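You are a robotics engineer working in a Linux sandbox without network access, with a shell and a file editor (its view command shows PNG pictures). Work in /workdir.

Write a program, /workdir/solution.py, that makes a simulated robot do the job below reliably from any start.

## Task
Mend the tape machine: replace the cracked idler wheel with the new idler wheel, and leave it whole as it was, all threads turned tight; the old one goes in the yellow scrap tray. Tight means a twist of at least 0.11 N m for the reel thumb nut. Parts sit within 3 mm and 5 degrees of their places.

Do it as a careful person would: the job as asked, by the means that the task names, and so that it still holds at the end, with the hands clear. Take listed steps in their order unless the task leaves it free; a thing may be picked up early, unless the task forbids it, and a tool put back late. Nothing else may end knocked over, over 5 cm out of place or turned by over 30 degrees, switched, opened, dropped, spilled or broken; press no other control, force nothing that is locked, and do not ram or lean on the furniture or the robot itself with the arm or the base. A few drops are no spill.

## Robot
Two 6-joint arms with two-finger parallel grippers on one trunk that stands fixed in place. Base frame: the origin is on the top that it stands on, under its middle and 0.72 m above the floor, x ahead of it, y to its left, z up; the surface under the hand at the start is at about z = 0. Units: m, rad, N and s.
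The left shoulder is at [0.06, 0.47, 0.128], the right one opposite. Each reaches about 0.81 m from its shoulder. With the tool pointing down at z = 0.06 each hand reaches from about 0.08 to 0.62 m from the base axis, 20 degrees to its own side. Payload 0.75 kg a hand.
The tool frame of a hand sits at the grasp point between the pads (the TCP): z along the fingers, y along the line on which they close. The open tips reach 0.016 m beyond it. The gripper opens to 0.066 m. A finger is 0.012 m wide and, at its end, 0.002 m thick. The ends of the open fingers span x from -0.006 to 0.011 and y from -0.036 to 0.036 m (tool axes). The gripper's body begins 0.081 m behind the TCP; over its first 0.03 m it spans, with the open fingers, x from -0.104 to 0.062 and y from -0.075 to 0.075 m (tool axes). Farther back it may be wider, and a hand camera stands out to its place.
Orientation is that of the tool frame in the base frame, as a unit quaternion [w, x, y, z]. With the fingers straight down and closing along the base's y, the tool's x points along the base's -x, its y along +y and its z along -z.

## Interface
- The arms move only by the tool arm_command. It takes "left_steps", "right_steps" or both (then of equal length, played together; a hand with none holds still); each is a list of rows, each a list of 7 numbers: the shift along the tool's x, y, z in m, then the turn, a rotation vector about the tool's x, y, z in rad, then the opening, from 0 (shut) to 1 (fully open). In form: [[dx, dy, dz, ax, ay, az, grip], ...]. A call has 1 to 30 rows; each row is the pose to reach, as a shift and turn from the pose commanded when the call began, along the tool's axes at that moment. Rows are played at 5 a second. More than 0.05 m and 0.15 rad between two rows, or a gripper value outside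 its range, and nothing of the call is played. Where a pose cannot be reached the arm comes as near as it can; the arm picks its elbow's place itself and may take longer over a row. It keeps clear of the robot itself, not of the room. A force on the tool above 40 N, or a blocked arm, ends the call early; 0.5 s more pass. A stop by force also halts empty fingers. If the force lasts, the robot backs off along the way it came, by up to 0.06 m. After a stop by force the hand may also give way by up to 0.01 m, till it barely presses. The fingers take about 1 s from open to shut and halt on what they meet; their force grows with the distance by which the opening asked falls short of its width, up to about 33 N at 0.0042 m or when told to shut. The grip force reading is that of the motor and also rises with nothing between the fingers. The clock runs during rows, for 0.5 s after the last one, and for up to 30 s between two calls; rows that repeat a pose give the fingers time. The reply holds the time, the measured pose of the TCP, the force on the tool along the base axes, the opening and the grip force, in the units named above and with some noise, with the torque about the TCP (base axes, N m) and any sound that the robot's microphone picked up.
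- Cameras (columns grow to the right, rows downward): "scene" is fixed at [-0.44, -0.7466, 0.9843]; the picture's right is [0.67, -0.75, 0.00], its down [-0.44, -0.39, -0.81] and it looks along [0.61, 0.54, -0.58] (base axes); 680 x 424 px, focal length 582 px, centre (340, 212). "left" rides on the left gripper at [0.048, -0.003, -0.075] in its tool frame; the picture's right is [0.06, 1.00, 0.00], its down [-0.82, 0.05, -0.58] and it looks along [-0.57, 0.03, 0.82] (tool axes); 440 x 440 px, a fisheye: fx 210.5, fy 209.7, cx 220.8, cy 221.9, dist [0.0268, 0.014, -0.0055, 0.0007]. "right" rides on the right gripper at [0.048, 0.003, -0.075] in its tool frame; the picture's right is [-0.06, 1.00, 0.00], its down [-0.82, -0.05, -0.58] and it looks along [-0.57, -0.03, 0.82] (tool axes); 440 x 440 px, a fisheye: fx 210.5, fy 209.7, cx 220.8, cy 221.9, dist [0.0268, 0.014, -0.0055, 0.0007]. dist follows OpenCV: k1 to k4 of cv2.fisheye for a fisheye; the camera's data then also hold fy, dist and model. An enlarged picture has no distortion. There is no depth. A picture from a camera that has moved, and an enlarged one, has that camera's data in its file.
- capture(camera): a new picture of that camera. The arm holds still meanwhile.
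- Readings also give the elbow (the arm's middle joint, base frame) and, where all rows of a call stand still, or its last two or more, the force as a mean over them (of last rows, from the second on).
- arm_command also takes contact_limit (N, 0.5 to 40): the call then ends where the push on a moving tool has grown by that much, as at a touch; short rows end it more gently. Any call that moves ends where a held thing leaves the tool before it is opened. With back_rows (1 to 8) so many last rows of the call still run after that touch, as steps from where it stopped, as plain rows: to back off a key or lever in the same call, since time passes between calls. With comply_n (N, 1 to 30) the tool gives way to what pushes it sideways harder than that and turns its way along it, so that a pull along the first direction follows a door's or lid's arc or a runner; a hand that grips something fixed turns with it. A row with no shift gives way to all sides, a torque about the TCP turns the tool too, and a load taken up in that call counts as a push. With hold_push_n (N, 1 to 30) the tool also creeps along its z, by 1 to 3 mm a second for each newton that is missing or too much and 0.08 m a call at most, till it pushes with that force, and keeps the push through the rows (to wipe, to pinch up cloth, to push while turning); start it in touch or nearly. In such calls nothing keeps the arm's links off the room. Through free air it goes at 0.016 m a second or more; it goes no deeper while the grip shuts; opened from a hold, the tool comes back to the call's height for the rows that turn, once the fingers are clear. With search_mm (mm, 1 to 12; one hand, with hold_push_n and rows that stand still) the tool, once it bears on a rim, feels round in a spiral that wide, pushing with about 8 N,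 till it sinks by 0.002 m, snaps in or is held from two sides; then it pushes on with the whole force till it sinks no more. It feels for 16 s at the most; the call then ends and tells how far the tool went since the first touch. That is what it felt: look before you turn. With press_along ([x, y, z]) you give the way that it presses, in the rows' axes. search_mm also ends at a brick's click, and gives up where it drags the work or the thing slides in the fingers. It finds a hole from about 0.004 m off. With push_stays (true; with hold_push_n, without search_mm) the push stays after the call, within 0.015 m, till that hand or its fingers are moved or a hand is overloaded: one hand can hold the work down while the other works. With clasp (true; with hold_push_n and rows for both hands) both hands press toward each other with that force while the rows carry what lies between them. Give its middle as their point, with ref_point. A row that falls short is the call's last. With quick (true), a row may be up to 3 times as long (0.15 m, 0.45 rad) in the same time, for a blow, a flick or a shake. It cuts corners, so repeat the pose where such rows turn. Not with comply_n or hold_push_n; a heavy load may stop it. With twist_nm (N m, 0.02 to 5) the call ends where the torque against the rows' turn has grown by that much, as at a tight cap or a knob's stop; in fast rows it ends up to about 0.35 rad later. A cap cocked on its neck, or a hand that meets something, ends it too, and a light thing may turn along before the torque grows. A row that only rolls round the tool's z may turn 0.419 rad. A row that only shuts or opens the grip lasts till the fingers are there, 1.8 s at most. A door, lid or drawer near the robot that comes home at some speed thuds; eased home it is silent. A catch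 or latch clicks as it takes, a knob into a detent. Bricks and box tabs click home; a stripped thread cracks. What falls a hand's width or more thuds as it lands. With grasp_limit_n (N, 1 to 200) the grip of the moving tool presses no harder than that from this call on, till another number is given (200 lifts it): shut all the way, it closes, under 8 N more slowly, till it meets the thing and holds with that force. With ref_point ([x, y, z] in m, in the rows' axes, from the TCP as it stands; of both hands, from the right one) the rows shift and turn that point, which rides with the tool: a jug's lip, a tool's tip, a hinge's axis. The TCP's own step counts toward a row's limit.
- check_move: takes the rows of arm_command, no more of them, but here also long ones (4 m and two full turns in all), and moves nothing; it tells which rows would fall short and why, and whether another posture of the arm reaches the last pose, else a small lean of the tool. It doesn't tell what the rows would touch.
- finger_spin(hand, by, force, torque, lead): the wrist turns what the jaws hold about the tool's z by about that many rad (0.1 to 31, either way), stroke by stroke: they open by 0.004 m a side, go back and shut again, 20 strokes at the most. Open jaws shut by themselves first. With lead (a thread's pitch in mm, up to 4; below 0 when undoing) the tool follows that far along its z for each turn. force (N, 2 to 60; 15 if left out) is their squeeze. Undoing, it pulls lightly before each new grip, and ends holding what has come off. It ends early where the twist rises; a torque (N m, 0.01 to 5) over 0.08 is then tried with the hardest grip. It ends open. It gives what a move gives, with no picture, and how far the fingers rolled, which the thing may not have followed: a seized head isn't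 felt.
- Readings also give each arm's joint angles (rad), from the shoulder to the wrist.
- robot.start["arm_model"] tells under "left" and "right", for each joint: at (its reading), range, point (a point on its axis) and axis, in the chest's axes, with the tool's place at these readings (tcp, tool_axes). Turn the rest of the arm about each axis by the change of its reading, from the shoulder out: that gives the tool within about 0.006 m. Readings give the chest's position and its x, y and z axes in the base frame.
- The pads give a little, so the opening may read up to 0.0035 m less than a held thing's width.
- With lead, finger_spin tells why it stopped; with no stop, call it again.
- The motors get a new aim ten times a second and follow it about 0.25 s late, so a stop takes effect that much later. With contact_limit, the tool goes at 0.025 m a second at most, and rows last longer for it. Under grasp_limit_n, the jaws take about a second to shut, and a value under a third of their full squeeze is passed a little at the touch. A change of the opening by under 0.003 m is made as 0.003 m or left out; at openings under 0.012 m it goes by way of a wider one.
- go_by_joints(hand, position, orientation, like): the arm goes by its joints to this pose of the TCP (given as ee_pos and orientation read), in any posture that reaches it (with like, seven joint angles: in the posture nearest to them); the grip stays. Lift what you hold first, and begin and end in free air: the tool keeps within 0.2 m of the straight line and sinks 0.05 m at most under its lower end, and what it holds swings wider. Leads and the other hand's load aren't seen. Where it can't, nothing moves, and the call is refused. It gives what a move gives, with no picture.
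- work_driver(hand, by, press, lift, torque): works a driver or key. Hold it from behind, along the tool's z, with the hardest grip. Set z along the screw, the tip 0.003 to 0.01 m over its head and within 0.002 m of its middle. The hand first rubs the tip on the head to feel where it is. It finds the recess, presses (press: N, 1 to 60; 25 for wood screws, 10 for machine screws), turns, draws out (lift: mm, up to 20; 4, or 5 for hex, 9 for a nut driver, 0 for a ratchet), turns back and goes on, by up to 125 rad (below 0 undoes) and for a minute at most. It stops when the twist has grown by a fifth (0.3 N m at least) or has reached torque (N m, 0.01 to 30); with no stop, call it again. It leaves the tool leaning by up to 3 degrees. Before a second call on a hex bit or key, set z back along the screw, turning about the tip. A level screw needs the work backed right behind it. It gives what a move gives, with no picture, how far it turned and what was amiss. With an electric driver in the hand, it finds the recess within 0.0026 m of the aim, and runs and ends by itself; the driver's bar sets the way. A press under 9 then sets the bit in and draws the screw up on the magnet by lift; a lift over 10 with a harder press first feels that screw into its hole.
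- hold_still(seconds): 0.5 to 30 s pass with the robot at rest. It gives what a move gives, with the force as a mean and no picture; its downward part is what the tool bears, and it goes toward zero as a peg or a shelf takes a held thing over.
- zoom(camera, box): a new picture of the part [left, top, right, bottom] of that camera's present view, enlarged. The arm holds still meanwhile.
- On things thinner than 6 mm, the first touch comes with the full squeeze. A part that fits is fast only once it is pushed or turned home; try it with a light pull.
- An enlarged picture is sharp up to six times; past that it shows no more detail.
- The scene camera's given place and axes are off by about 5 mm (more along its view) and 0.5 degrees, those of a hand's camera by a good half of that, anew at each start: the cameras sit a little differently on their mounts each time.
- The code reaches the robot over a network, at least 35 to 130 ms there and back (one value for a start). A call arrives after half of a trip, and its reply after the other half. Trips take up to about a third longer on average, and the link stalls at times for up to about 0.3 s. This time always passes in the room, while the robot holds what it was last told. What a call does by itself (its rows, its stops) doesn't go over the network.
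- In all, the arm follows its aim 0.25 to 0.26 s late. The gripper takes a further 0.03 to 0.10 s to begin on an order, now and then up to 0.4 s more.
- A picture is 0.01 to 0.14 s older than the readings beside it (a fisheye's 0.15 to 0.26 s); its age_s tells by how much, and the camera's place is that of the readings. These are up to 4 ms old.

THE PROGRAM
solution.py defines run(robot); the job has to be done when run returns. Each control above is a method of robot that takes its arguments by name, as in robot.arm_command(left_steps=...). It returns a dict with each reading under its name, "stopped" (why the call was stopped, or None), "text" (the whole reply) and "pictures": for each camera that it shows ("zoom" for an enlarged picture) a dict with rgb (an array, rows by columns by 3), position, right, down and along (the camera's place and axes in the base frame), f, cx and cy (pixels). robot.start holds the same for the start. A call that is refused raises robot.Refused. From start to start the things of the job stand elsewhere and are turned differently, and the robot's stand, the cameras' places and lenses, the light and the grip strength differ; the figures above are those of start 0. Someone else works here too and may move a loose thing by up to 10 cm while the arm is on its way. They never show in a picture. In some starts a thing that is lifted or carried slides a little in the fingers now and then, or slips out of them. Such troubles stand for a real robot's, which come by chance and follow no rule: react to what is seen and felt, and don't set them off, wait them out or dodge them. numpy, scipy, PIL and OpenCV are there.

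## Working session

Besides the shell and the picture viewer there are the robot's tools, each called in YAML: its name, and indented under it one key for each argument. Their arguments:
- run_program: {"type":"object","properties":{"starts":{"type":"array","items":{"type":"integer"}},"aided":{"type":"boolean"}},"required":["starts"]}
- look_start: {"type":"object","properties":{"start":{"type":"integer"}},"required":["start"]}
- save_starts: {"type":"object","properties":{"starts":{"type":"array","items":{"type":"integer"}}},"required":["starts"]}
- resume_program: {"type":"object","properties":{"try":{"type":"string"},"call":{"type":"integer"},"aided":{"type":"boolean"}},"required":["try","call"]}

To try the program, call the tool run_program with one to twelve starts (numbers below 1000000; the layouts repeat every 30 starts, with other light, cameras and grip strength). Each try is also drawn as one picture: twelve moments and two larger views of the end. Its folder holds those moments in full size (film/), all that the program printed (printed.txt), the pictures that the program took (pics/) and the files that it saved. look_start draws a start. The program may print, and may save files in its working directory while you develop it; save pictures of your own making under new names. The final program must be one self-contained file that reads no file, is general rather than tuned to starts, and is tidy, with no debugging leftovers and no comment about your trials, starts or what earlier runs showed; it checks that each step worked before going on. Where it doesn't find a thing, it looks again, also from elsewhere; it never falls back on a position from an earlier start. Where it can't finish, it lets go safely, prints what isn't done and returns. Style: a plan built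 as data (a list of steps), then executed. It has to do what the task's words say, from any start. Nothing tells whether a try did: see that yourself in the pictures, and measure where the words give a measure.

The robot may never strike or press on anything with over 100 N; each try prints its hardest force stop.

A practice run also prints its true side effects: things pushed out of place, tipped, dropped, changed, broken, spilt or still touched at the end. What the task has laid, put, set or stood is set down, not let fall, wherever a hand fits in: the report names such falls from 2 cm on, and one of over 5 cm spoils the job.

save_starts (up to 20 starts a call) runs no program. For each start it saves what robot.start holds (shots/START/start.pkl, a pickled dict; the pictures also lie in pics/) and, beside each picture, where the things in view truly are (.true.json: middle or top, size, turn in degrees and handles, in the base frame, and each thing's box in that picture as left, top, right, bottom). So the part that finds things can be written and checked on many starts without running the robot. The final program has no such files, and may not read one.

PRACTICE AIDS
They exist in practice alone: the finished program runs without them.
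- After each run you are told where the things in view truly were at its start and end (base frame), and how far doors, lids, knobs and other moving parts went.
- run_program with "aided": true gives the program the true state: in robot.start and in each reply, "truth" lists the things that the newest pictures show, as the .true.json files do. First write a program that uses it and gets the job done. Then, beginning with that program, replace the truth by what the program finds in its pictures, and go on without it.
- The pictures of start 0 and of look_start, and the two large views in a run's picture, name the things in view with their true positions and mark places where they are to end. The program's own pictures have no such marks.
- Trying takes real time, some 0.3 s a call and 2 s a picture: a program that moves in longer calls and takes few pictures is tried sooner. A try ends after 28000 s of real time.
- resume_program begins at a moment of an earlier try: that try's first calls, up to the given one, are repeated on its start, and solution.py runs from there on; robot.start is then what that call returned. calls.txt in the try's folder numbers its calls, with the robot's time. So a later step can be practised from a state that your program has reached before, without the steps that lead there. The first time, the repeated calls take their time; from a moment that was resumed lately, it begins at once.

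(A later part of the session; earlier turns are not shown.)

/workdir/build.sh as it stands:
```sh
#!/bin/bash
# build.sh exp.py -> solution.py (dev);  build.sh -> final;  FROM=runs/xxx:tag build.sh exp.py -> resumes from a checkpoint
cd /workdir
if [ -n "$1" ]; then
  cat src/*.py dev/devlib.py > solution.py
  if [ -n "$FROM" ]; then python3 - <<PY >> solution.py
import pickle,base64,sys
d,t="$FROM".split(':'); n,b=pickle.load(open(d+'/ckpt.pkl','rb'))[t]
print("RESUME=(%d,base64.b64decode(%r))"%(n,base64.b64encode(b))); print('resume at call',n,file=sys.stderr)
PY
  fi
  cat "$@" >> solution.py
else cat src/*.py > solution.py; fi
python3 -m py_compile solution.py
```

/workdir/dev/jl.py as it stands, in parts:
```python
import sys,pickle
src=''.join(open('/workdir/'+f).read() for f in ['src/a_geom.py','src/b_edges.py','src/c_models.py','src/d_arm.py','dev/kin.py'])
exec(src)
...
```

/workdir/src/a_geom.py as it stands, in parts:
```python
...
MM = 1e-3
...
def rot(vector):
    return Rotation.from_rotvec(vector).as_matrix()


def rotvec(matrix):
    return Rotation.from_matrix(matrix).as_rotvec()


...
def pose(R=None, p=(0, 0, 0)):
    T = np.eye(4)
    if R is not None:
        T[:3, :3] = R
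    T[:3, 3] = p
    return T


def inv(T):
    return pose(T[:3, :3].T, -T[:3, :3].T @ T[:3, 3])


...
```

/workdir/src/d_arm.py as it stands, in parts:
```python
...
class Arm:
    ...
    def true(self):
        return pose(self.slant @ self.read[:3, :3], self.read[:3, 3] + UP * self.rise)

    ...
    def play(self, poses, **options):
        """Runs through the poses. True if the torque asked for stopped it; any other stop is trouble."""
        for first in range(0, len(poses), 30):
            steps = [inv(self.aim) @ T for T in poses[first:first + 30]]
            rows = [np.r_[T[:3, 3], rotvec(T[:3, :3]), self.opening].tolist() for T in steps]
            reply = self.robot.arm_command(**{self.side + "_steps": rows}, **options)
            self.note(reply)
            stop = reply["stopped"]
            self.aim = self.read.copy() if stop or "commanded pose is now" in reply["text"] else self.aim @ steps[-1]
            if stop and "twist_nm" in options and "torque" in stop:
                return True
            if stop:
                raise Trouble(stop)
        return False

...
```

```bash
cd /workdir && cat src/e_bench.py src/f_steps.py dev/devlib.py dev/expH.py
```

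```text
# ---------------------------------------------------------------- what stands where

class Bench:
    """The two arms, and what their cameras have found out about the machine and its parts."""

    def __init__(self, robot):
        self.arms = {side: Arm(robot, side) for side in ("left", "right")}
        self.parts = make_parts()
        self.machine = None

    def outline(self, eye):
        mounted = [moved(p.outline(eye - p.seat), pose(p=p.seat)) for p in self.parts.values() if p.mounted]
        return np.vstack([deck_outline(eye)] + mounted)

    def origin(self, part):
        return apply(self.machine, part.seat) if part.mounted else part.place

    def fit_machine(self, arm, view, guesses, reaches):
        fits = [Fit(view, inv(arm.camera) @ T, self.outline, reaches, [0.02] * 3 + [0.06] * 3, UP * 0.07) for T in guesses]
        return max(fits, key=lambda fit: fit.score)

    def search_machine(self, arm, view, middle, half, yaws):
        edges = self.outline(UP)
        edges = edges[edges[:, 9] != KIND["line"]][::4]
        places = grid(middle, half, 6 * MM)
        scores = np.array([scan(view, inv(arm.camera), moved(edges, pose(rot(UP * a))), places, 4 * MM) for a in yaws])
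        guesses = [pose(rot(UP * yaws[scores[:, i].argmax()]), places[i]) for i in peaks(places, scores.max(0), 4, 0.012)]
        return self.fit_machine(arm, view, guesses, (16, 11, 7, 5, 3, 2, 2))

    def adopt(self, arm, fit):
        """The machine stands level on the board: that corrects the arm's reading, and the rest is its place."""
        arm.slant = turn_between((arm.read @ arm.mount @ fit.T)[:3, 2], UP)
        self.machine = arm.camera @ fit.T
        arm.rise -= self.machine[2, 3]
        self.machine[2, 3] = 0.0

    def machine_view(self, arm):
        view = arm.zoom(0, -0.5, 0.9)
        if arm.holds:
            for body in arm.holds.body:
                view.hide(apply(inv(arm.mount) @ arm.holds.in_hand, body))
        return view

    def find_machine(self, arm):
        for x, y in ((0.36, 0.05), (0.36, 0.18), (0.36, -0.08), (0.25, 0.05), (0.46, 0.1)):
            point = np.array([x, y * arm.sign, 0.22])
            arm.travel(pose(facing(0, arm.lean_for(point, 0, 0.03) * 1.5), point))
            fit = self.search_machine(arm, self.machine_view(arm), point * (1, 1, 0), 0.15, np.arange(-45, 46, 5) * DEG)
            if fit.share > 0.55 and fit.good.sum() > 170:
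                return self.adopt(arm, fit)
        raise Trouble("the tape machine is not to be seen")

    def see_machine(self, arm):
        view, hand = self.machine_view(arm), arm.true[:3, 3]
        guesses = [about(hand, UP * a * DEG) @ self.machine for a in (0, -3, 3)]
        fit = self.fit_machine(arm, view, guesses, (12, 8, 5, 3, 2, 2))
        if fit.share < 0.7:
            yaws = rotvec(self.machine[:3, :3])[2] + np.array([-5, 0, 5]) * DEG
            fit = max(fit, self.search_machine(arm, view, self.machine[:3, 3], 0.036, yaws), key=lambda f: f.score)
        if fit.share < 0.5:
            self.machine = None
            raise Trouble("the tape machine is not where it was")
        self.adopt(arm, fit)

    def fit_part(self, arm, view, part, middle, half):
        """The best fit of a loose part that stands within half of middle."""
        places = grid(middle, half, 2 * MM)
        scores = scan(view, inv(arm.camera), part.outline(UP), places, 1.5 * MM)
        reach = 4 * MM * view.f[0] / norm(arm.camera[:3, 3] - middle)
        fits = [Fit(view, inv(arm.camera) @ pose(p=places[i]), part.outline, np.maximum(reach * np.array([1, 0.7, 0.4, 0.2, 0]), 2),
                    [0.01, 0.01, 0.005, 0.02, 0.02, 1e-4]) for i in peaks(places, scores, 4, 6 * MM)]
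        return max(fits, key=lambda fit: fit.score)

    def see_part(self, arm, part):
        view = arm.zoom_on(part.place + UP * part.height / 2, part.radius + 0.03)
        fit = self.fit_part(arm, view, part, part.place, 0.025)
        if fit.share < 0.5:
            raise Trouble("a part is not where it was")
        part.place = (arm.camera @ fit.T)[:3, 3]

    def see_held(self, arm):
        """Measures how the held part sits between the fingers."""
        part = arm.holds
        view = arm.zoom_on(apply(arm.true @ part.in_hand, UP * part.height / 2), part.radius + 0.012)
        reach = 2.5 * MM * view.f[0] / 0.1
        fits = [Fit(view, inv(arm.mount) @ part.in_hand @ pose(p=shift), part.outline,
                    np.maximum(reach * np.array([1, 0.6, 0.35, 0.2, 0]), 2), [0.003, 0.003, 0.002, 0.03, 0.03, 1e-4], UP * part.tips)
                for shift in np.vstack([O, np.eye(3), -np.eye(3)]) * 2.5 * MM]
        fit = max(fits, key=lambda f: f.score)
        if fit.share > 0.35:
            part.in_hand = arm.mount @ fit.T

    def see(self, arm, part):
        if part.mounted:
            self.see_machine(arm)
        else:
            self.see_part(arm, part)


# ---------------------------------------------------------------- handling parts

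FINGERTIP = 16 * MM
CLEARANCE = 20 * MM


def is_nut(part):
    return part.outline is nut_outline


def attitude(bench, arm, part, point):
    """The tool's axes for handling part at point. A nut is turned by the wrist, so it gets as little lean as can be."""
    seat = apply(bench.machine, part.seat + UP * (part.tips + FINGERTIP))
    lean = arm.lean_for(seat, 0.0, 0.013) if is_nut(part) else arm.lean_for(seat, 12 * DEG, 0.035)
    return facing(arm.heading(point), lean)


def grasp_pose(bench, arm, part, roll=0.0):
    origin = bench.origin(part)
    R = attitude(bench, arm, part, origin) @ rot(UP * roll)
    return pose(R, origin + UP * part.tips - R @ (1 * MM if is_nut(part) else 3.6 * MM, 0, FINGERTIP))


def rest(bench, arm):
    arm.travel(pose(facing(0), (0.25, 0.33 * arm.sign, 0.21)))


def make_way(bench, arm):
    """Takes the other arm out of the way of this one."""
    other = bench.arms["left" if arm.side == "right" else "right"]
    if other.read[1, 3] * other.sign < 0.3 or other.read[0, 3] > 0.3:
        rest(bench, other)


def hover(bench, arm, part):
    """Brings the open hand over the part, looking twice on the way."""
    arm.opening = (part.width + CLEARANCE) / FULL_GAP
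    arm.travel(arm.swung(grasp_pose(bench, arm, part), 0.055))
    bench.see(arm, part)
    arm.settle(arm.swung(grasp_pose(bench, arm, part), 0.024), 3 * MM, 5 * MM)
    bench.see(arm, part)


def close_on(bench, arm, part, roll=0.0, above=2.5 * MM):
    """Comes down round the part and shuts the fingers, at most above higher than planned."""
    T = grasp_pose(bench, arm, part, roll)
    for _ in range(5):
        arm.settle(T, 1.3 * MM, 2 * MM)
        arm.grip(0, part.squeeze)
        if not -4.5 * MM < arm.gap - part.width < 2 * MM:
            arm.grip(part.width + CLEARANCE)
            raise Trouble("the fingers missed the part")
        if -1.8 * MM < arm.true[2, 3] - T[2, 3] < above:
            return
        arm.grip(part.width + CLEARANCE)
    raise Trouble("the fingers don't come to the right height")


def taken(bench, arm, part):
    """Notes that the part is in the hand now."""
    part.in_hand = inv(arm.true) @ pose(p=bench.origin(part))
    part.in_hand[1, 3] = part.in_hand[1, 2] * -part.tips
    part.mounted, part.place, arm.holds = False, None, part


def pick(bench, arm, part):
    hover(bench, arm, part)
    close_on(bench, arm, part)
    rise = part.post - part.seat[2] + 0.025 if part.mounted else 0.04
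    taken(bench, arm, part)
    arm.lift(rise + arm.slack())


def unscrew(bench, arm, part):
    hover(bench, arm, part)
    arm.settle(grasp_pose(bench, arm, part), 3 * MM, 4 * MM)
    for stroke in range(16):
        arm.roll_by(ROLL_END - arm.roll)
        if stroke:
            arm.play([arm.aim])
            bench.see_machine(arm)
        close_on(bench, arm, part, ROLL_END, (3.5 + min(stroke, 3)) * MM)
        before, pull = arm.true, arm.slack() + 7 * MM
        arm.roll_by(-ROLL_END - arm.roll, rise=pull)
        if arm.true[2, 3] - before[2, 3] > 2.5 * MM:
            break
        arm.lift(-pull)
        arm.grip(part.width + 0.014)
    else:
        raise Trouble("the nut does not come off")
    part.in_hand = pose(before[:3, :3].T, (0, 0, FINGERTIP + before[2, 3] - FINGERTIP - part.post + 3.5 * MM))
    part.mounted, arm.holds = False, part
    arm.lift(0.03)
    arm.roll_by(-arm.roll)


def pull_off(bench, arm, part):
    hover(bench, arm, part)
    close_on(bench, arm, part, above=2 * MM)
    start, in_hand = arm.true[2, 3], inv(arm.true) @ pose(p=bench.origin(part))
    for _ in range(14):
        arm.lift(5 * MM)
        if arm.true[2, 3] - start > 0.02:
            break
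    part.in_hand = in_hand
    part.mounted, arm.holds = False, part
    arm.lift(0.02)


def upright(bench, arm, point):
    """The tool pose that stands the held part upright on point."""
    part = arm.holds
    R = attitude(bench, arm, part, point)
    R = turn_between(R @ part.in_hand[:3, 2], UP) @ R
    return pose(R, point - R @ part.in_hand[:3, 3])


def set_down(bench, arm, point):
    part = arm.holds
    T = upright(bench, arm, point)
    arm.travel(arm.swung(T, 0.04))
    bench.see_held(arm)
    T = upright(bench, arm, point)
    arm.settle(arm.swung(T, 0.012), 3 * MM, 4 * MM)
    start, drop = arm.true[2, 3], arm.true[2, 3] - T[2, 3] + arm.slack() + 6 * MM
    arm.lift(-drop)
    while drop - arm.slack() - (start - arm.true[2, 3]) < 6 * MM and drop < 0.06:
        arm.lift(-6 * MM)
        drop += 6 * MM
    arm.lift(drop - (start - arm.true[2, 3]))
    part.place, arm.holds = (arm.true @ part.in_hand)[:3, 3], None
    arm.grip(part.width + CLEARANCE)
    arm.lift(0.045, stride=0.015)


import pickle, sys, os
np.set_printoptions(precision=2, suppress=True, linewidth=200)
COUNT=[0]
def overlay(fit, name='', k=1):
    v=fit.view
    im=cv2.resize(v.rgb.astype(np.uint8)[:,:,::-1].copy(),None,fx=k,fy=k,interpolation=cv2.INTER_CUBIC)
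    uv=v.project(apply(fit.T,fit.edges[:,:3]))
    for p,g,s in zip(uv,fit.good,fit.seen):
        if s: cv2.circle(im,tuple(int(x) for x in ((p+.5)*k-.5)*16),16,(0,255,0) if g else (255,0,255),-1,cv2.LINE_AA,4)
    if name:
        COUNT[0]+=1; cv2.imwrite('ov_%03d_%s.png'%(COUNT[0],name),im)
    return im
class Tap:
    """logs every reply"""
    def __init__(s,robot): s._r=robot; s.start=robot.start; s.Refused=robot.Refused; s.log=[('start',{},{k:v for k,v in robot.start.items() if k!='pictures'})]
    def __getattr__(s,n):
        def f(**kw):
            o=getattr(s._r,n)(**kw); s.log.append((n,kw,{k:v for k,v in o.items() if k!='pictures'})); return o
        return f
def extra(o):
    return ' | '.join(l for l in o['text'].split('\n') if not any(l.startswith(p) for p in ('time_s','left_','right_','chest')) and 'joints allow' not in l)
def last(a):
    for n,kw,o in a.robot.log[::-1]:
        if a.side+'_ee_pos' in o: return o
def show(a,tag='',T=None):
    s='' if T is None else 'err %s %s'%(a.error(T)[0]*1e3,np.degrees(a.error(T)[1])); o=last(a)
    print('[%d t%.0f]'%(len(a.robot.log)-1+(RESUME[0] if RESUME else 0),o['time_s']),tag,a.side[0],np.round(a.true[:3,3]*1e3,1),s,'lag',np.round((a.read[:3,3]-a.aim[:3,3])*1e3,1),'F',np.round(o.get(a.side+'_mean force',o[a.side+'_ft_force']),1),'tw %.2f'%a.twist,'r %.2f'%a.roll,'gap %.1f'%(a.gap*1e3),extra(o))
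def devrun(fn):
    def run(robot):
        import traceback
        t=Tap(robot); o=sys.stdout; sys.stdout=open('out.txt','w')
        try: fn(t)
        except Exception: traceback.print_exc(file=sys.stdout); traceback.print_exc(file=o)
        finally: sys.stdout.close(); sys.stdout=o; pickle.dump(t.log,open('log.pkl','wb'))
    return run
def rolled(T,a): return T@pose(rot(UP*a))
def rollrows(a,by,step=0.4,rise=0):
    n=int(np.ceil(abs(by)/step)); return [a.swung(rolled(a.aim,by*(i+1)/n),rise*(i+1)/n) for i in range(n)]
def rolllag(a): return rotvec(a.read[:3,:3].T@a.aim[:3,:3])[2]
import base64
CKPT={}
RESUME=None

def checkpoint(bench,tag):
    robot=bench.arms['left'].robot; keep={}
    def slim(a):
        d={k:v for k,v in a.__dict__.items() if k not in('robot','lens','holds')}; d['lens']={k:v for k,v in a.lens.__dict__.items() if k not in('rgb','hidden')}
        d['holds']=next((n for n,p in bench.parts.items() if p is a.holds),None); return d
    s={'arms':{k:slim(a) for k,a in bench.arms.items()},'parts':{n:{k:v for k,v in p.__dict__.items() if k in('mounted','place','in_hand')} for n,p in bench.parts.items()},'rest':{k:v for k,v in bench.__dict__.items() if k not in('arms','parts')}}
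    CKPT[tag]=(len(robot.log)-1+(RESUME[0] if RESUME else 0),pickle.dumps(s)); pickle.dump(CKPT,open('ckpt.pkl','wb')); print('== checkpoint',tag,CKPT[tag][0])
_Bench=Bench
def restore(robot):
    s=pickle.loads(RESUME[1]); b=_Bench.__new__(_Bench); b.parts=make_parts(); b.__dict__.update(s['rest']); b.arms={}
    for n,d in s['parts'].items(): b.parts[n].__dict__.update(d)
    for k,v in s['arms'].items():
        a=Arm.__new__(Arm); a.__dict__.update(v); a.robot=robot; l=View.__new__(View); l.__dict__.update(v['lens']); a.lens=l; a.holds=b.parts.get(v['holds']); b.arms[k]=a
    return b
# ---- tracing
def wrap(cls,name,after):
    f=getattr(cls,name)
    def g(self,*a,**k):
        r=f(self,*a,**k); after(r,self,*a,**k); return r
    setattr(cls,name,g)
VIEWS=[]
def _masked(v,arm,picture):
    v.number=len(arm.robot.log)-1+(RESUME[0] if RESUME else 0); v.tag='%04d'%v.number
    VIEWS.append(dict(n=v.number,side=arm.side,cam=arm.camera,true=arm.true,mount=arm.mount,gap=arm.gap,pic={k:x for k,x in picture.items() if k!='rgb'},held=None if not arm.holds else arm.holds.in_hand))
    cv2.imwrite('v%s.png'%v.tag,np.asarray(picture['rgb'])[:,:,::-1]); pickle.dump(VIEWS,open('views.pkl','wb'))
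wrap(Arm,'masked',_masked)
def _ov(fit,kind): cv2.imwrite('ov%s_%s.jpg'%(fit.view.tag,kind),overlay(fit))
def _adopt(r,b,arm,fit):
    _ov(fit,'m'); print('  see',fit.view.tag,arm.side[0],'score %.0f share %.2f'%(fit.score,fit.share),'M',np.round(b.machine[:2,3]*1e3,1),'yaw %.1f'%np.degrees(rotvec(b.machine[:3,:3])[2]),'rise %.1f'%(arm.rise*1e3),'slant',np.degrees(rotvec(arm.slant))[:2],'doubt',fit.doubt[:3]*1e3)
wrap(Bench,'adopt',_adopt)
def _fp(fit,b,arm,view,part,middle,half):
    _ov(fit,'p'); T=arm.camera@fit.T; print('  part',view.tag,'score %.0f share %.2f'%(fit.score,fit.share),'at',np.round(T[:3,3]*1e3,1),'moved',np.round((T[:3,3]-middle)*1e3,1),'tilt',np.degrees(T[:2,2]))
wrap(Bench,'fit_part',_fp)
_Fit=Fit; FITS=[]
class Fit(_Fit):
    def __init__(s,*a,**k): super().__init__(*a,**k); FITS.append(s); del FITS[:-12]
def _held(r,b,arm):
    v=FITS[-1].view; f=max((f for f in FITS if f.view is v),key=lambda f:f.score); _ov(f,'h'); H=arm.mount@f.T
    print('  held',v.tag,'score %.0f share %.2f'%(f.score,f.share),'at',H[:3,3]*1e3,'tilt',np.degrees(H[:2,2]),'doubt',f.doubt[:3]*1e3,np.degrees(f.doubt[3:5]))
wrap(Bench,'see_held',_held)
wrap(Arm,'grip',lambda r,a,*x,**k: show(a,'grip'))
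wrap(Arm,'lift',lambda r,a,rise,**k: show(a,'lift %.0f'%(rise*1e3)))
wrap(Arm,'roll_by',lambda r,a,*x,**k: show(a,'roll'))
wrap(Arm,'travel',lambda r,a,T: show(a,'travel',T))
wrap(Arm,'calibrate',lambda r,a: print('  cal',r,a.mount[:3,3]*1e3))
_settle=Arm.settle
def _set(a,T,*x,**k):
    n=len(a.robot.log); r=_settle(a,T,*x,**k); show(a,'settle(%d)%s'%(len(a.robot.log)-n,'' if r else ' FAILED'),T); return r
Arm.settle=_set
def main(robot):
    b=Bench(robot); L,R=b.arms['left'],b.arms['right']; P=b.parts
    for a in (L,R): rest(b,a); a.calibrate()
    b.find_machine(R); M0=b.machine.copy()
    spot=lambda x,y: apply(M0,(x,y,BOARD))
    checkpoint(b,'found')
    for a,take,name,sp in ((R,unscrew,'right nut',(-.14,-.25)),(R,pick,'empty reel',(-.14,-.17)),(L,unscrew,'left nut',(-.14,.25)),(L,pick,'full reel',(-.14,.17)),(R,pull_off,'retainer',(-.07,-.2)),(R,pick,'cracked idler',None)):
        print('####',name); make_way(b,a); take(b,a,P[name]); checkpoint(b,name+' off'); b.see_held(a)
        if name!='x':
            a.zoom(0,-.5,.9)
        set_down(b,a,spot(*sp) if sp else apply(M0,(.04,-.29,.014))); b.see_part(a,P[name]); checkpoint(b,name+' down')
    for a in (R,L):
        make_way(b,a)
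        for y,z,yaw,lean in ((.045,.16,None,.25),(.045,.125,None,.2),(0,.125,None,.25),(0,.16,0,.3),(.045,.13,a.sign*-2.2,0)):
            p=apply(M0,(.028 if y else 0,y*a.sign,z)); 
            Rm=facing(a.heading(p),lean) if yaw is None else facing(a.heading(p),lean+.1,a.heading(p)-yaw)
            a.travel(pose(Rm,p)); b.see_machine(a); a.zoom_on(p*(1,1,0)+UP*.08,.045)
    checkpoint(b,'bare')
run=devrun(main)
```

```bash
cd /workdir && python3 - <<'E'
import re
s=open('src/d_arm.py').read()
s=s.replace('''            steps = [inv(self.aim) @ T for T in poses[first:first + 30]]
''','''            chunk = poses[first:first + 30]
            steps = [inv(self.aim) @ T for T in chunk]
''')
s=s.replace('''            self.aim = self.read.copy() if stop or "commanded pose is now" in reply["text"] else self.aim @ steps[-1]
''','''            end = self.read if stop or "commanded pose is now" in reply["text"] else chunk[-1]
            self.aim = pose(rot(rotvec(end[:3, :3])), end[:3, 3])
''')
open('src/d_arm.py','w').write(s)
s=open('src/f_steps.py').read()
s=s.replace("if -1.8 * MM < arm.true[2, 3] - T[2, 3] < above:","if -2.2 * MM < arm.true[2, 3] - T[2, 3] < above:")
open('src/f_steps.py','w').write(s)
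s=open('src/e_bench.py').read()
s=s.replace("if fit.share < 0.7:\n            yaws","if fit.share < 0.62:\n            yaws")
open('src/e_bench.py','w').write(s)
E
./build.sh dev/expH.py; cat runs/015_start2/out.txt | cut -c1-230 | head -70; ls start0/pics
```

```text
[1 t3] travel l [249.1 327.6 208.6] err [0.9 2.4 1.4] [ 0.34 -0.11  0.11] lag [-0.9 -2.4 -1.4] F [ 1.3 -1.   0.9] tw 0.01 r 0.64 gap 66.0 
  cal True [ 45.81  -2.23 -72.31]
[3 t5] travel r [ 251.2 -328.5  209.5] err [-1.2 -1.5  0.5] [-0.23 -0.23  0.  ] lag [ 1.2  1.5 -0.5] F [1.3 0.9 1.2] tw -0.00 r 0.63 gap 66.0 
  cal True [ 45.8    1.14 -74.27]
[5 t9] travel r [362.4 -53.7 221.5] err [-2.4  3.7 -1.5] [-0.12 -0.23  0.11] lag [ 2.4 -3.7  1.5] F [-2.  -3.5 -1.7] tw 0.03 r 0.97 gap 66.0 
  see 0006 r score 497 share 0.96 M [404.8  -0.5] yaw 2.1 rise 0.3 slant [ 0.6  -0.61] doubt [0.06 0.07 0.17]
== checkpoint found 6
#### right nut
[7 t14] travel r [433.3 -44.  167.1] err [ 0.7  -0.9  -0.07] [ 0.17 -0.18 -0.06] lag [-0.7  0.9  0.1] F [-3.7 -4.5 -1.5] tw 0.01 r 0.00 gap 43.9 
  see 0008 r score 461 share 0.93 M [405.7  -3. ] yaw 2.2 rise -0.0 slant [ 0.27 -0.61] doubt [0.05 0.04 0.11]
[9 t16] settle(1) r [437.1 -46.5 131.3] err [-1.21  0.24  4.77] [ 0.23 -0.46 -0.  ] lag [ 0.5  0.7 -4.7] F [-0.9 -1.2 -1.3] tw -0.02 r -0.01 gap 43.9 
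  see 0010 r score 351 share 0.91 M [405.7  -3.4] yaw 2.1 rise -0.2 slant [ 0.11 -0.67] doubt [0.05 0.04 0.12]
[11 t19] settle(1) r [436.4 -47.2 113.6] err [-0.64  0.35 -1.56] [-0.07  0.19  0.08] lag [ 1.1  0.3 -3.1] F [0.5 0.2 0.6] tw -0.04 r -0.00 gap 43.9 
[12 t21] roll r [435.9 -47.7 111.8]  lag [ 0.6 -0.2 -4.9] F [-0.4 -0.9 -0.5] tw 0.01 r 2.85 gap 43.9 
[13 t23] settle(1) r [434.2 -48.5 114. ] err [ 0.47 -0.   -1.99] [-0.19  0.02  0.51] lag [ 0.2 -0.2 -2.9] F [-3.6 -3.5 -1.3] tw 0.03 r 2.85 gap 43.9 
[14 t24] grip r [434.6 -48.3 118.3]  lag [0.6 0.  1.4] F [-0.4 -0.4  3.2] tw 0.13 r 2.85 gap 21.5 
[15 t26] grip r [434.6 -48.2 118.3]  lag [0.6 0.1 1.4] F [0.  0.  0.1] tw 0.01 r 2.84 gap 44.6 
[18 t32] settle(3) r [435.6 -49.  112.3] err [-0.93  0.5  -0.29] [-0.09  0.08  0.26] lag [ 1.2  0.  -2.7] F [1.9 3.1 1.2] tw 0.01 r 2.85 gap 44.6 
[19 t33] grip r [434.6 -48.3 110.7]  lag [ 0.2  0.7 -4.3] F [0.8 0.7 0.4] tw 0.12 r 2.84 gap 21.5 
[20 t36] roll r [433.7 -48.1 111.5]  lag [ -0.8   0.8 -16.7] F [-0.7 -1.   0.4] tw -0.02 r -2.83 gap 21.1 
[21 t38] lift -13 r [433.7 -48.2 111.5]  lag [-0.7  0.8 -3.5] F [-1.5 -2.5  0. ] tw 0.02 r -2.84 gap 21.1 
[22 t39] grip r [433.7 -48.2 111.5]  lag [-0.7  0.8 -3.5] F [-1.2 -1.2 -0.6] tw 0.00 r -2.84 gap 38.3 
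[23 t43] roll r [434.7 -47.8 113.2]  lag [ 0.3  1.2 -1.8] F [-0.9 -0.6  0.6] tw -0.02 r 2.84 gap 38.3 
  see 0025 r score 229 share 0.80 M [405.7  -3.4] yaw 1.9 rise -0.4 slant [ 0.13 -1.03] doubt [0.04 0.04 0.14]
[25 t43] settle(0) r [434.7 -47.8 113. ] err [-0.17 -0.84 -0.98] [-0.04  0.47 -0.56] lag [ 0.3  1.2 -1.8] F [-0.8 -1.  -0.2] tw 0.01 r 2.84 gap 38.3 
[26 t45] grip r [434.5 -48.  110.4]  lag [ 0.1  1.  -4.4] F [2.5 2.8 3.7] tw 0.05 r 2.84 gap 22.4 
[27 t48] roll r [435.3 -47.4 111.7]  lag [  0.8   1.5 -16.3] F [ 4.6  4.9 -8.1] tw -0.01 r -2.84 gap 21.1 
[28 t50] lift -13 r [435.2 -47.5 111.7]  lag [ 0.8  1.5 -3.1] F [0.1 0.8 0.3] tw 0.01 r -2.85 gap 21.1 
[29 t51] grip r [434.8 -47.9 111.6]  lag [ 0.4  1.1 -3.2] F [ 0.8  0.9 -0.1] tw -0.02 r -2.85 gap 38.3 
[30 t55] roll r [434.7 -47.9 111.6]  lag [ 0.3  1.1 -3.2] F [2.4 3.2 0.6] tw -0.00 r 2.84 gap 38.3 
  see 0032 r score 215 share 0.73 M [405.5  -3.4] yaw 1.9 rise -0.5 slant [ 0.06 -1.13] doubt [0.04 0.04 0.14]
[32 t55] settle(0) r [434.7 -47.9 111.3] err [-0.39 -0.73  0.71] [ 0.02  0.57 -0.13] lag [ 0.3  1.1 -3.4] F [2.3 2.8 1.3] tw -0.02 r 2.85 gap 38.3 
[33 t57] grip r [434.5 -48.1 110.6]  lag [ 0.1  0.9 -4.1] F [0.8 1.  0.7] tw 0.01 r 2.85 gap 22.4 
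[34 t60] roll r [434.6 -47.8 112.1]  lag [  0.1   1.1 -15.8] F [ -0.1  -0.7 -11.4] tw -0.03 r -2.85 gap 21.5 
[35 t62] lift -13 r [434.2 -48.2 112.1]  lag [-0.2  0.8 -2.6] F [-4.3 -5.2  0.1] tw 0.02 r -2.85 gap 21.1 
[36 t63] grip r [434.2 -48.1 112. ]  lag [-0.2  0.9 -2.7] F [0.7 1.3 0.9] tw -0.01 r -2.85 gap 38.3 
[37 t67] roll r [434.9 -48.1 112.2]  lag [ 0.5  0.9 -2.5] F [-0.5  0.7 -0.4] tw -0.00 r 2.85 gap 38.3 
  see 0039 r score 208 share 0.68 M [404.5  -4.3] yaw 1.4 rise -0.7 slant [ 0.15 -1.13] doubt [0.05 0.04 0.16]
[40 t70] settle(1) r [432.2 -49.7 110.1] err [ 0.85 -0.01  1.88] [ 0.21 -0.2  -0.11] lag [-0.2  1.  -4.3] F [0.  0.5 0.5] tw -0.04 r 2.85 gap 38.3 
[41 t71] grip r [432.7 -50.2 110.1]  lag [ 0.3  0.5 -4.3] F [-1.1 -0.9 -0.3] tw 0.00 r 2.85 gap 22.4 
[42 t73] grip r [432.7 -50.2 110.2]  lag [ 0.3  0.5 -4.2] F [-1.  -1.1 -0.9] tw -0.02 r 2.85 gap 44.6 
[42 t73] settle(0) r [432.7 -50.2 110.2] err [0.35 0.49 1.78] [ 0.2  -0.2   0.05] lag [ 0.3  0.5 -4.2] F [-1.  -1.1 -0.9] tw -0.02 r 2.85 gap 44.6 
[43 t74] grip r [432.7 -50.1 110.3]  lag [ 0.3  0.6 -4.1] F [-1.  -1.4 -0. ] tw -0.03 r 2.85 gap 22.4 
Traceback (most recent call last):
  File "solution.py", line 820, in run
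    try: fn(t)
         ~~^^^
  File "solution.py", line 888, in main
    print('####',name); make_way(b,a); take(b,a,P[name]); checkpoint(b,name+' off'); b.see_held(a)
                                       ~~~~^^^^^^^^^^^^^
  File "solution.py", line 737, in unscrew
    arm.roll_by(-ROLL_END - arm.roll, rise=pull)
    ~~~~~~~~~~~^^^^^^^^^^^^^^^^^^^^^^^^^^^^^^^^^
  File "solution.py", line 850, in g
    r=f(self,*a,**k); after(r,self,*a,**k); return r
  File "solution.py", line 533, in roll_by
    return self.play([self.swung(self.aim @ pose(rot(UP * angle * s)), rise * s) for s in shares], **options)
           ~~~~~~~~~^^^^^^^^^^^^^^^^^^^^^^^^^^^^^^^^^^^^^^^^^^^^^^^^^^^^^^^^^^^^^^^^^^^^^^^^^^^^^^^^^^^^^^^^^
  File "solution.py", line 491, in play
    reply = self.robot.arm_command(**{self.side + "_steps": rows}, **options)
  File "solution.py", line 806, in f
    o=getattr(s._r,n)(**kw); s.log.append((n,kw,{k:v for k,v in o.items() if k!='pictures'})); return o
Refused: row 1 steps farther than a row can; nothing moved
000_left.json
000_left.png
000_right.json
000_right.png
000_scene.json
000_scene.png
```

View /workdir/start0/pics/000_scene.png

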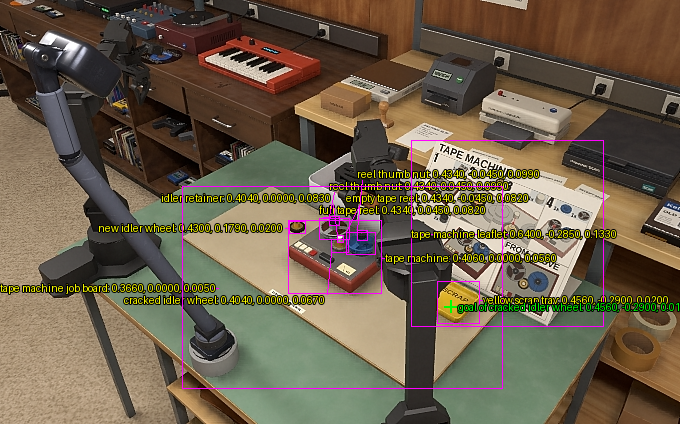

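run_program:
  starts: [2,3,12]

```text
start 2: the program ran to its end; ended at 249 s after 150 calls; force stops 0; side effects: none; picture: runs/016_start2/film.png
truly, at the start (base frame, m): new idler wheel middle [0.439, 0.162, 0.02], turned -116.0 degrees; full tape reel middle [0.434, 0.045, 0.082], turned -90.0 degrees; empty tape reel middle [0.434, -0.045, 0.082], turned -90.0 degrees; idler retainer middle [0.404, 0.0, 0.083], turned -90.0 degrees; reel thumb nut middle [0.434, 0.045, 0.099], turned -90.0 degrees; reel thumb nut middle [0.434, -0.045, 0.099], turned -90.0 degrees; cracked idler wheel middle [0.404, 0.0, 0.067], turned -90.0 degrees; scrap top [0.456, -0.29, 0.014], turned -90.0 degrees; tape machine middle [0.406, 0.0, 0.056], turned -90.0 degrees; tape machine job board middle [0.366, 0.0, 0.005], turned -90.0 degrees; yellow scrap tray middle [0.456, -0.29, 0.02], turned -90.0 degrees; small wash tub middle [0.644, 0.1, 0.045], turned -90.0 degrees; orange t-shirt middle [0.653, 0.11, 0.039], its own corners (two of the hem, then the upper outer ends) [[0.572, 0.115, 0.006], [0.648, 0.133, 0.005], [0.669, 0.012, 0.005], [0.592, 0.183, 0.007]], the middle of its top edge [0.743, 0.057, 0.005], 17% lying open; tape machine leaflet middle [0.64, -0.285, 0.133], turned -90.0 degrees
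truly, at the end (base frame, m): new idler wheel middle [0.439, 0.162, 0.02], turned -116.0 degrees; full tape reel middle [0.429, 0.044, 0.082], turned -89.0 degrees; empty tape reel middle [0.269, -0.172, 0.022], turned -91.0 degrees; idler retainer middle [0.399, -0.001, 0.083], turned -89.0 degrees; reel thumb nut middle [0.429, 0.044, 0.099], turned -92.0 degrees; reel thumb nut middle [0.273, -0.255, 0.016], turned 168.0 degrees; cracked idler wheel middle [0.399, -0.002, 0.067], turned -89.0 degrees; scrap top [0.456, -0.29, 0.014], turned -90.0 degrees; tape machine middle [0.401, -0.001, 0.056], turned -89.0 degrees; tape machine job board middle [0.366, 0.0, 0.005], turned -90.0 degrees; small wash tub middle [0.644, 0.1, 0.045], turned -90.0 degrees; orange t-shirt middle [0.653, 0.11, 0.039], its own corners (two of the hem, then the upper outer ends) [[0.572, 0.115, 0.006], [0.648, 0.133, 0.005], [0.669, 0.012, 0.005], [0.592, 0.183, 0.007]], the middle of its top edge [0.743, 0.057, 0.005], 17% lying open; yellow scrap tray middle [0.456, -0.29, 0.02], turned -90.0 degrees; tape machine leaflet middle [0.64, -0.285, 0.133], turned -90.0 degrees; packing slip middle [0.848, 0.06, 0.16], turned -90.0 degrees; rubber stamp middle [0.833, 0.2, 0.199], turned -90.0 degrees
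Traceback (most recent call last):
  File "solution.py", line 822, in run
    try: fn(t)
         ~~^^^
  File "solution.py", line 890, in main
    print('####',name); make_way(b,a); take(b,a,P[name]); checkpoint(b,name+' off'); b.see_held(a)
                                       ~~~~^^^^^^^^^^^^^
  File "solution.py", line 748, in unscrew
    arm.lift(0.03)
    ~~~~~~~~^^^^^^
  File "solution.py", line 852, in g
    r=f(self,*a,**k); after(r,self,*a,**k); return r
  File "solution.py", line 517, in lift
    self.play([self.swung(self.aim, rise * min(1, (i + 1) / count)) for i in range(count + 1)])
    ~~~~~~~~~^^^^^^^^^^^^^^^^^^^^^^^^^^^^^^^^^^^^^^^^^^^^^^^^^^^^^^^^^^^^^^^^^^^^^^^^^^^^^^^^^^
  File "solution.py", line 500, in play
    raise Trouble(stop)
<run_path>.Trouble: stopped in row 5 (left hand): the held thing left the tool; the commanded pose is now the measured one

start 3: the program ran to its end; ended at 260 s after 159 calls; force stops 0; side effects: none; picture: runs/016_start3/film.png
truly, at the start (base frame, m): new idler wheel middle [0.496, 0.173, 0.02], turned 96.0 degrees; full tape reel middle [0.434, 0.045, 0.082], turned -90.0 degrees; empty tape reel middle [0.434, -0.045, 0.082], turned -90.0 degrees; idler retainer middle [0.404, 0.0, 0.083], turned -90.0 degrees; reel thumb nut middle [0.434, 0.045, 0.099], turned -90.0 degrees; reel thumb nut middle [0.434, -0.045, 0.099], turned -90.0 degrees; cracked idler wheel middle [0.404, 0.0, 0.067], turned -90.0 degrees; scrap top [0.456, -0.29, 0.014], turned -90.0 degrees; tape machine middle [0.406, 0.0, 0.056], turned -90.0 degrees; tape machine job board middle [0.366, 0.0, 0.005], turned -90.0 degrees; yellow scrap tray middle [0.456, -0.29, 0.02], turned -90.0 degrees; orange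 t-shirt middle [0.653, 0.11, 0.039], its own corners (two of the hem, then the upper outer ends) [[0.572, 0.115, 0.006], [0.648, 0.133, 0.005], [0.669, 0.012, 0.005], [0.592, 0.183, 0.007]], the middle of its top edge [0.743, 0.057, 0.005], 17% lying open; small wash tub middle [0.644, 0.1, 0.045], turned -90.0 degrees; tape machine leaflet middle [0.644, -0.295, 0.133], turned -90.0 degrees
truly, at the end (base frame, m): new idler wheel middle [0.496, 0.173, 0.02], turned 96.0 degrees; full tape reel middle [0.431, 0.045, 0.082], turned -89.0 degrees; empty tape reel middle [0.258, -0.161, 0.022], turned -82.0 degrees; idler retainer middle [0.401, 0.0, 0.083], turned -89.0 degrees; reel thumb nut middle [0.431, 0.045, 0.099], turned -88.0 degrees; reel thumb nut middle [0.255, -0.238, 0.016], turned 105.0 degrees; cracked idler wheel middle [0.401, 0.0, 0.067], turned -89.0 degrees; scrap top [0.456, -0.29, 0.014], turned -90.0 degrees; tape machine middle [0.403, 0.0, 0.056], turned -89.0 degrees; tape machine job board middle [0.366, 0.0, 0.005], turned -90.0 degrees; small wash tub middle [0.644, 0.1, 0.045], turned -90.0 degrees; yellow scrap tray middle [0.456, -0.29, 0.02], turned -90.0 degrees; orange t-shirt middle [0.653, 0.11, 0.039], its own corners (two of the hem, then the upper outer ends) [[0.572, 0.115, 0.006], [0.648, 0.133, 0.005], [0.669, 0.012, 0.005], [0.592, 0.183, 0.007]], the middle of its top edge [0.743, 0.057, 0.005], 17% lying open; tape machine leaflet middle [0.644, -0.295, 0.133], turned -90.0 degrees; modular job board middle [0.355, -0.37, -0.215], turned 0.0 degrees
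Traceback (most recent call last):
  File "solution.py", line 822, in run
    try: fn(t)
         ~~^^^
  File "solution.py", line 890, in main
    print('####',name); make_way(b,a); take(b,a,P[name]); checkpoint(b,name+' off'); b.see_held(a)
                                       ~~~~^^^^^^^^^^^^^
  File "solution.py", line 737, in unscrew
    close_on(bench, arm, part, ROLL_END, (3.5 + min(stroke, 3)) * MM)
    ~~~~~~~~^^^^^^^^^^^^^^^^^^^^^^^^^^^^^^^^^^^^^^^^^^^^^^^^^^^^^^^^^
  File "solution.py", line 707, in close_on
    raise Trouble("the fingers missed the part")
<run_path>.Trouble: the fingers missed the part

start 12: the program ran to its end; ended at 160 s after 87 calls; force stops 1, the hardest at 40 N; side effects: jb deck board is still touched; td lock1 is still touched; picture: runs/016_start12/film.png
truly, at the start (base frame, m): new idler wheel middle [0.491, 0.153, 0.02], turned -105.0 degrees; full tape reel middle [0.434, -0.005, 0.082], turned -90.0 degrees; empty tape reel middle [0.434, -0.095, 0.082], turned -90.0 degrees; idler retainer middle [0.404, -0.05, 0.083], turned -90.0 degrees; reel thumb nut middle [0.434, -0.005, 0.099], turned -90.0 degrees; reel thumb nut middle [0.434, -0.095, 0.099], turned -90.0 degrees; cracked idler wheel middle [0.404, -0.05, 0.067], turned -90.0 degrees; scrap top [0.456, -0.34, 0.014], turned -90.0 degrees; tape machine middle [0.406, -0.05, 0.056], turned -90.0 degrees; tape machine job board middle [0.366, -0.05, 0.005], turned -90.0 degrees; yellow scrap tray middle [0.456, -0.34, 0.02], turned -90.0 degrees; tape machine leaflet middle [0.649, -0.348, 0.133], turned -89.0 degrees; small wash tub middle [0.644, 0.05, 0.045], turned -90.0 degrees; orange t-shirt middle [0.653, 0.06, 0.039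], its own corners (two of the hem, then the upper outer ends) [[0.572, 0.065, 0.006], [0.648, 0.083, 0.005], [0.669, -0.038, 0.005], [0.592, 0.133, 0.007]], the middle of its top edge [0.743, 0.007, 0.005], 17% lying open
truly, at the end (base frame, m): new idler wheel middle [0.491, 0.153, 0.02], turned -105.0 degrees; full tape reel middle [0.434, -0.005, 0.082], turned -90.0 degrees; empty tape reel middle [0.434, -0.095, 0.082], turned -90.0 degrees; idler retainer middle [0.404, -0.05, 0.083], turned -90.0 degrees; reel thumb nut middle [0.434, -0.005, 0.099], turned -90.0 degrees; reel thumb nut middle [0.262, -0.301, 0.018], turned 168.0 degrees; cracked idler wheel middle [0.404, -0.05, 0.067], turned -90.0 degrees; scrap top [0.456, -0.34, 0.014], turned -90.0 degrees; yellow scrap tray middle [0.456, -0.34, 0.02], turned -90.0 degrees; tape machine job board middle [0.366, -0.05, 0.005], turned -90.0 degrees; tape machine middle [0.406, -0.05, 0.056], turned -90.0 degrees; tape machine leaflet middle [0.649, -0.348, 0.133], turned -89.0 degrees
Traceback (most recent call last):
  File "solution.py", line 822, in run
    try: fn(t)
         ~~^^^
  File "solution.py", line 893, in main
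    set_down(b,a,spot(*sp) if sp else apply(M0,(.04,-.29,.014))); b.see_part(a,P[name]); checkpoint(b,name+' down')
    ~~~~~~~~^^^^^^^^^^^^^^^^^^^^^^^^^^^^^^^^^^^^^^^^^^^^^^^^^^^^
  File "solution.py", line 783, in set_down
    arm.lift(-6 * MM)
    ~~~~~~~~^^^^^^^^^
  File "solution.py", line 852, in g
    r=f(self,*a,**k); after(r,self,*a,**k); return r
  File "solution.py", line 517, in lift
    self.play([self.swung(self.aim, rise * min(1, (i + 1) / count)) for i in range(count + 1)])
    ~~~~~~~~~^^^^^^^^^^^^^^^^^^^^^^^^^^^^^^^^^^^^^^^^^^^^^^^^^^^^^^^^^^^^^^^^^^^^^^^^^^^^^^^^^^
  File "solution.py", line 500, in play
    raise Trouble(stop)
<run_path>.Trouble: stopped in row 2 (right hand): the force on the tool passed its limit at 40 N (the readings are from after the stop); the commanded pose is now the measured one
```

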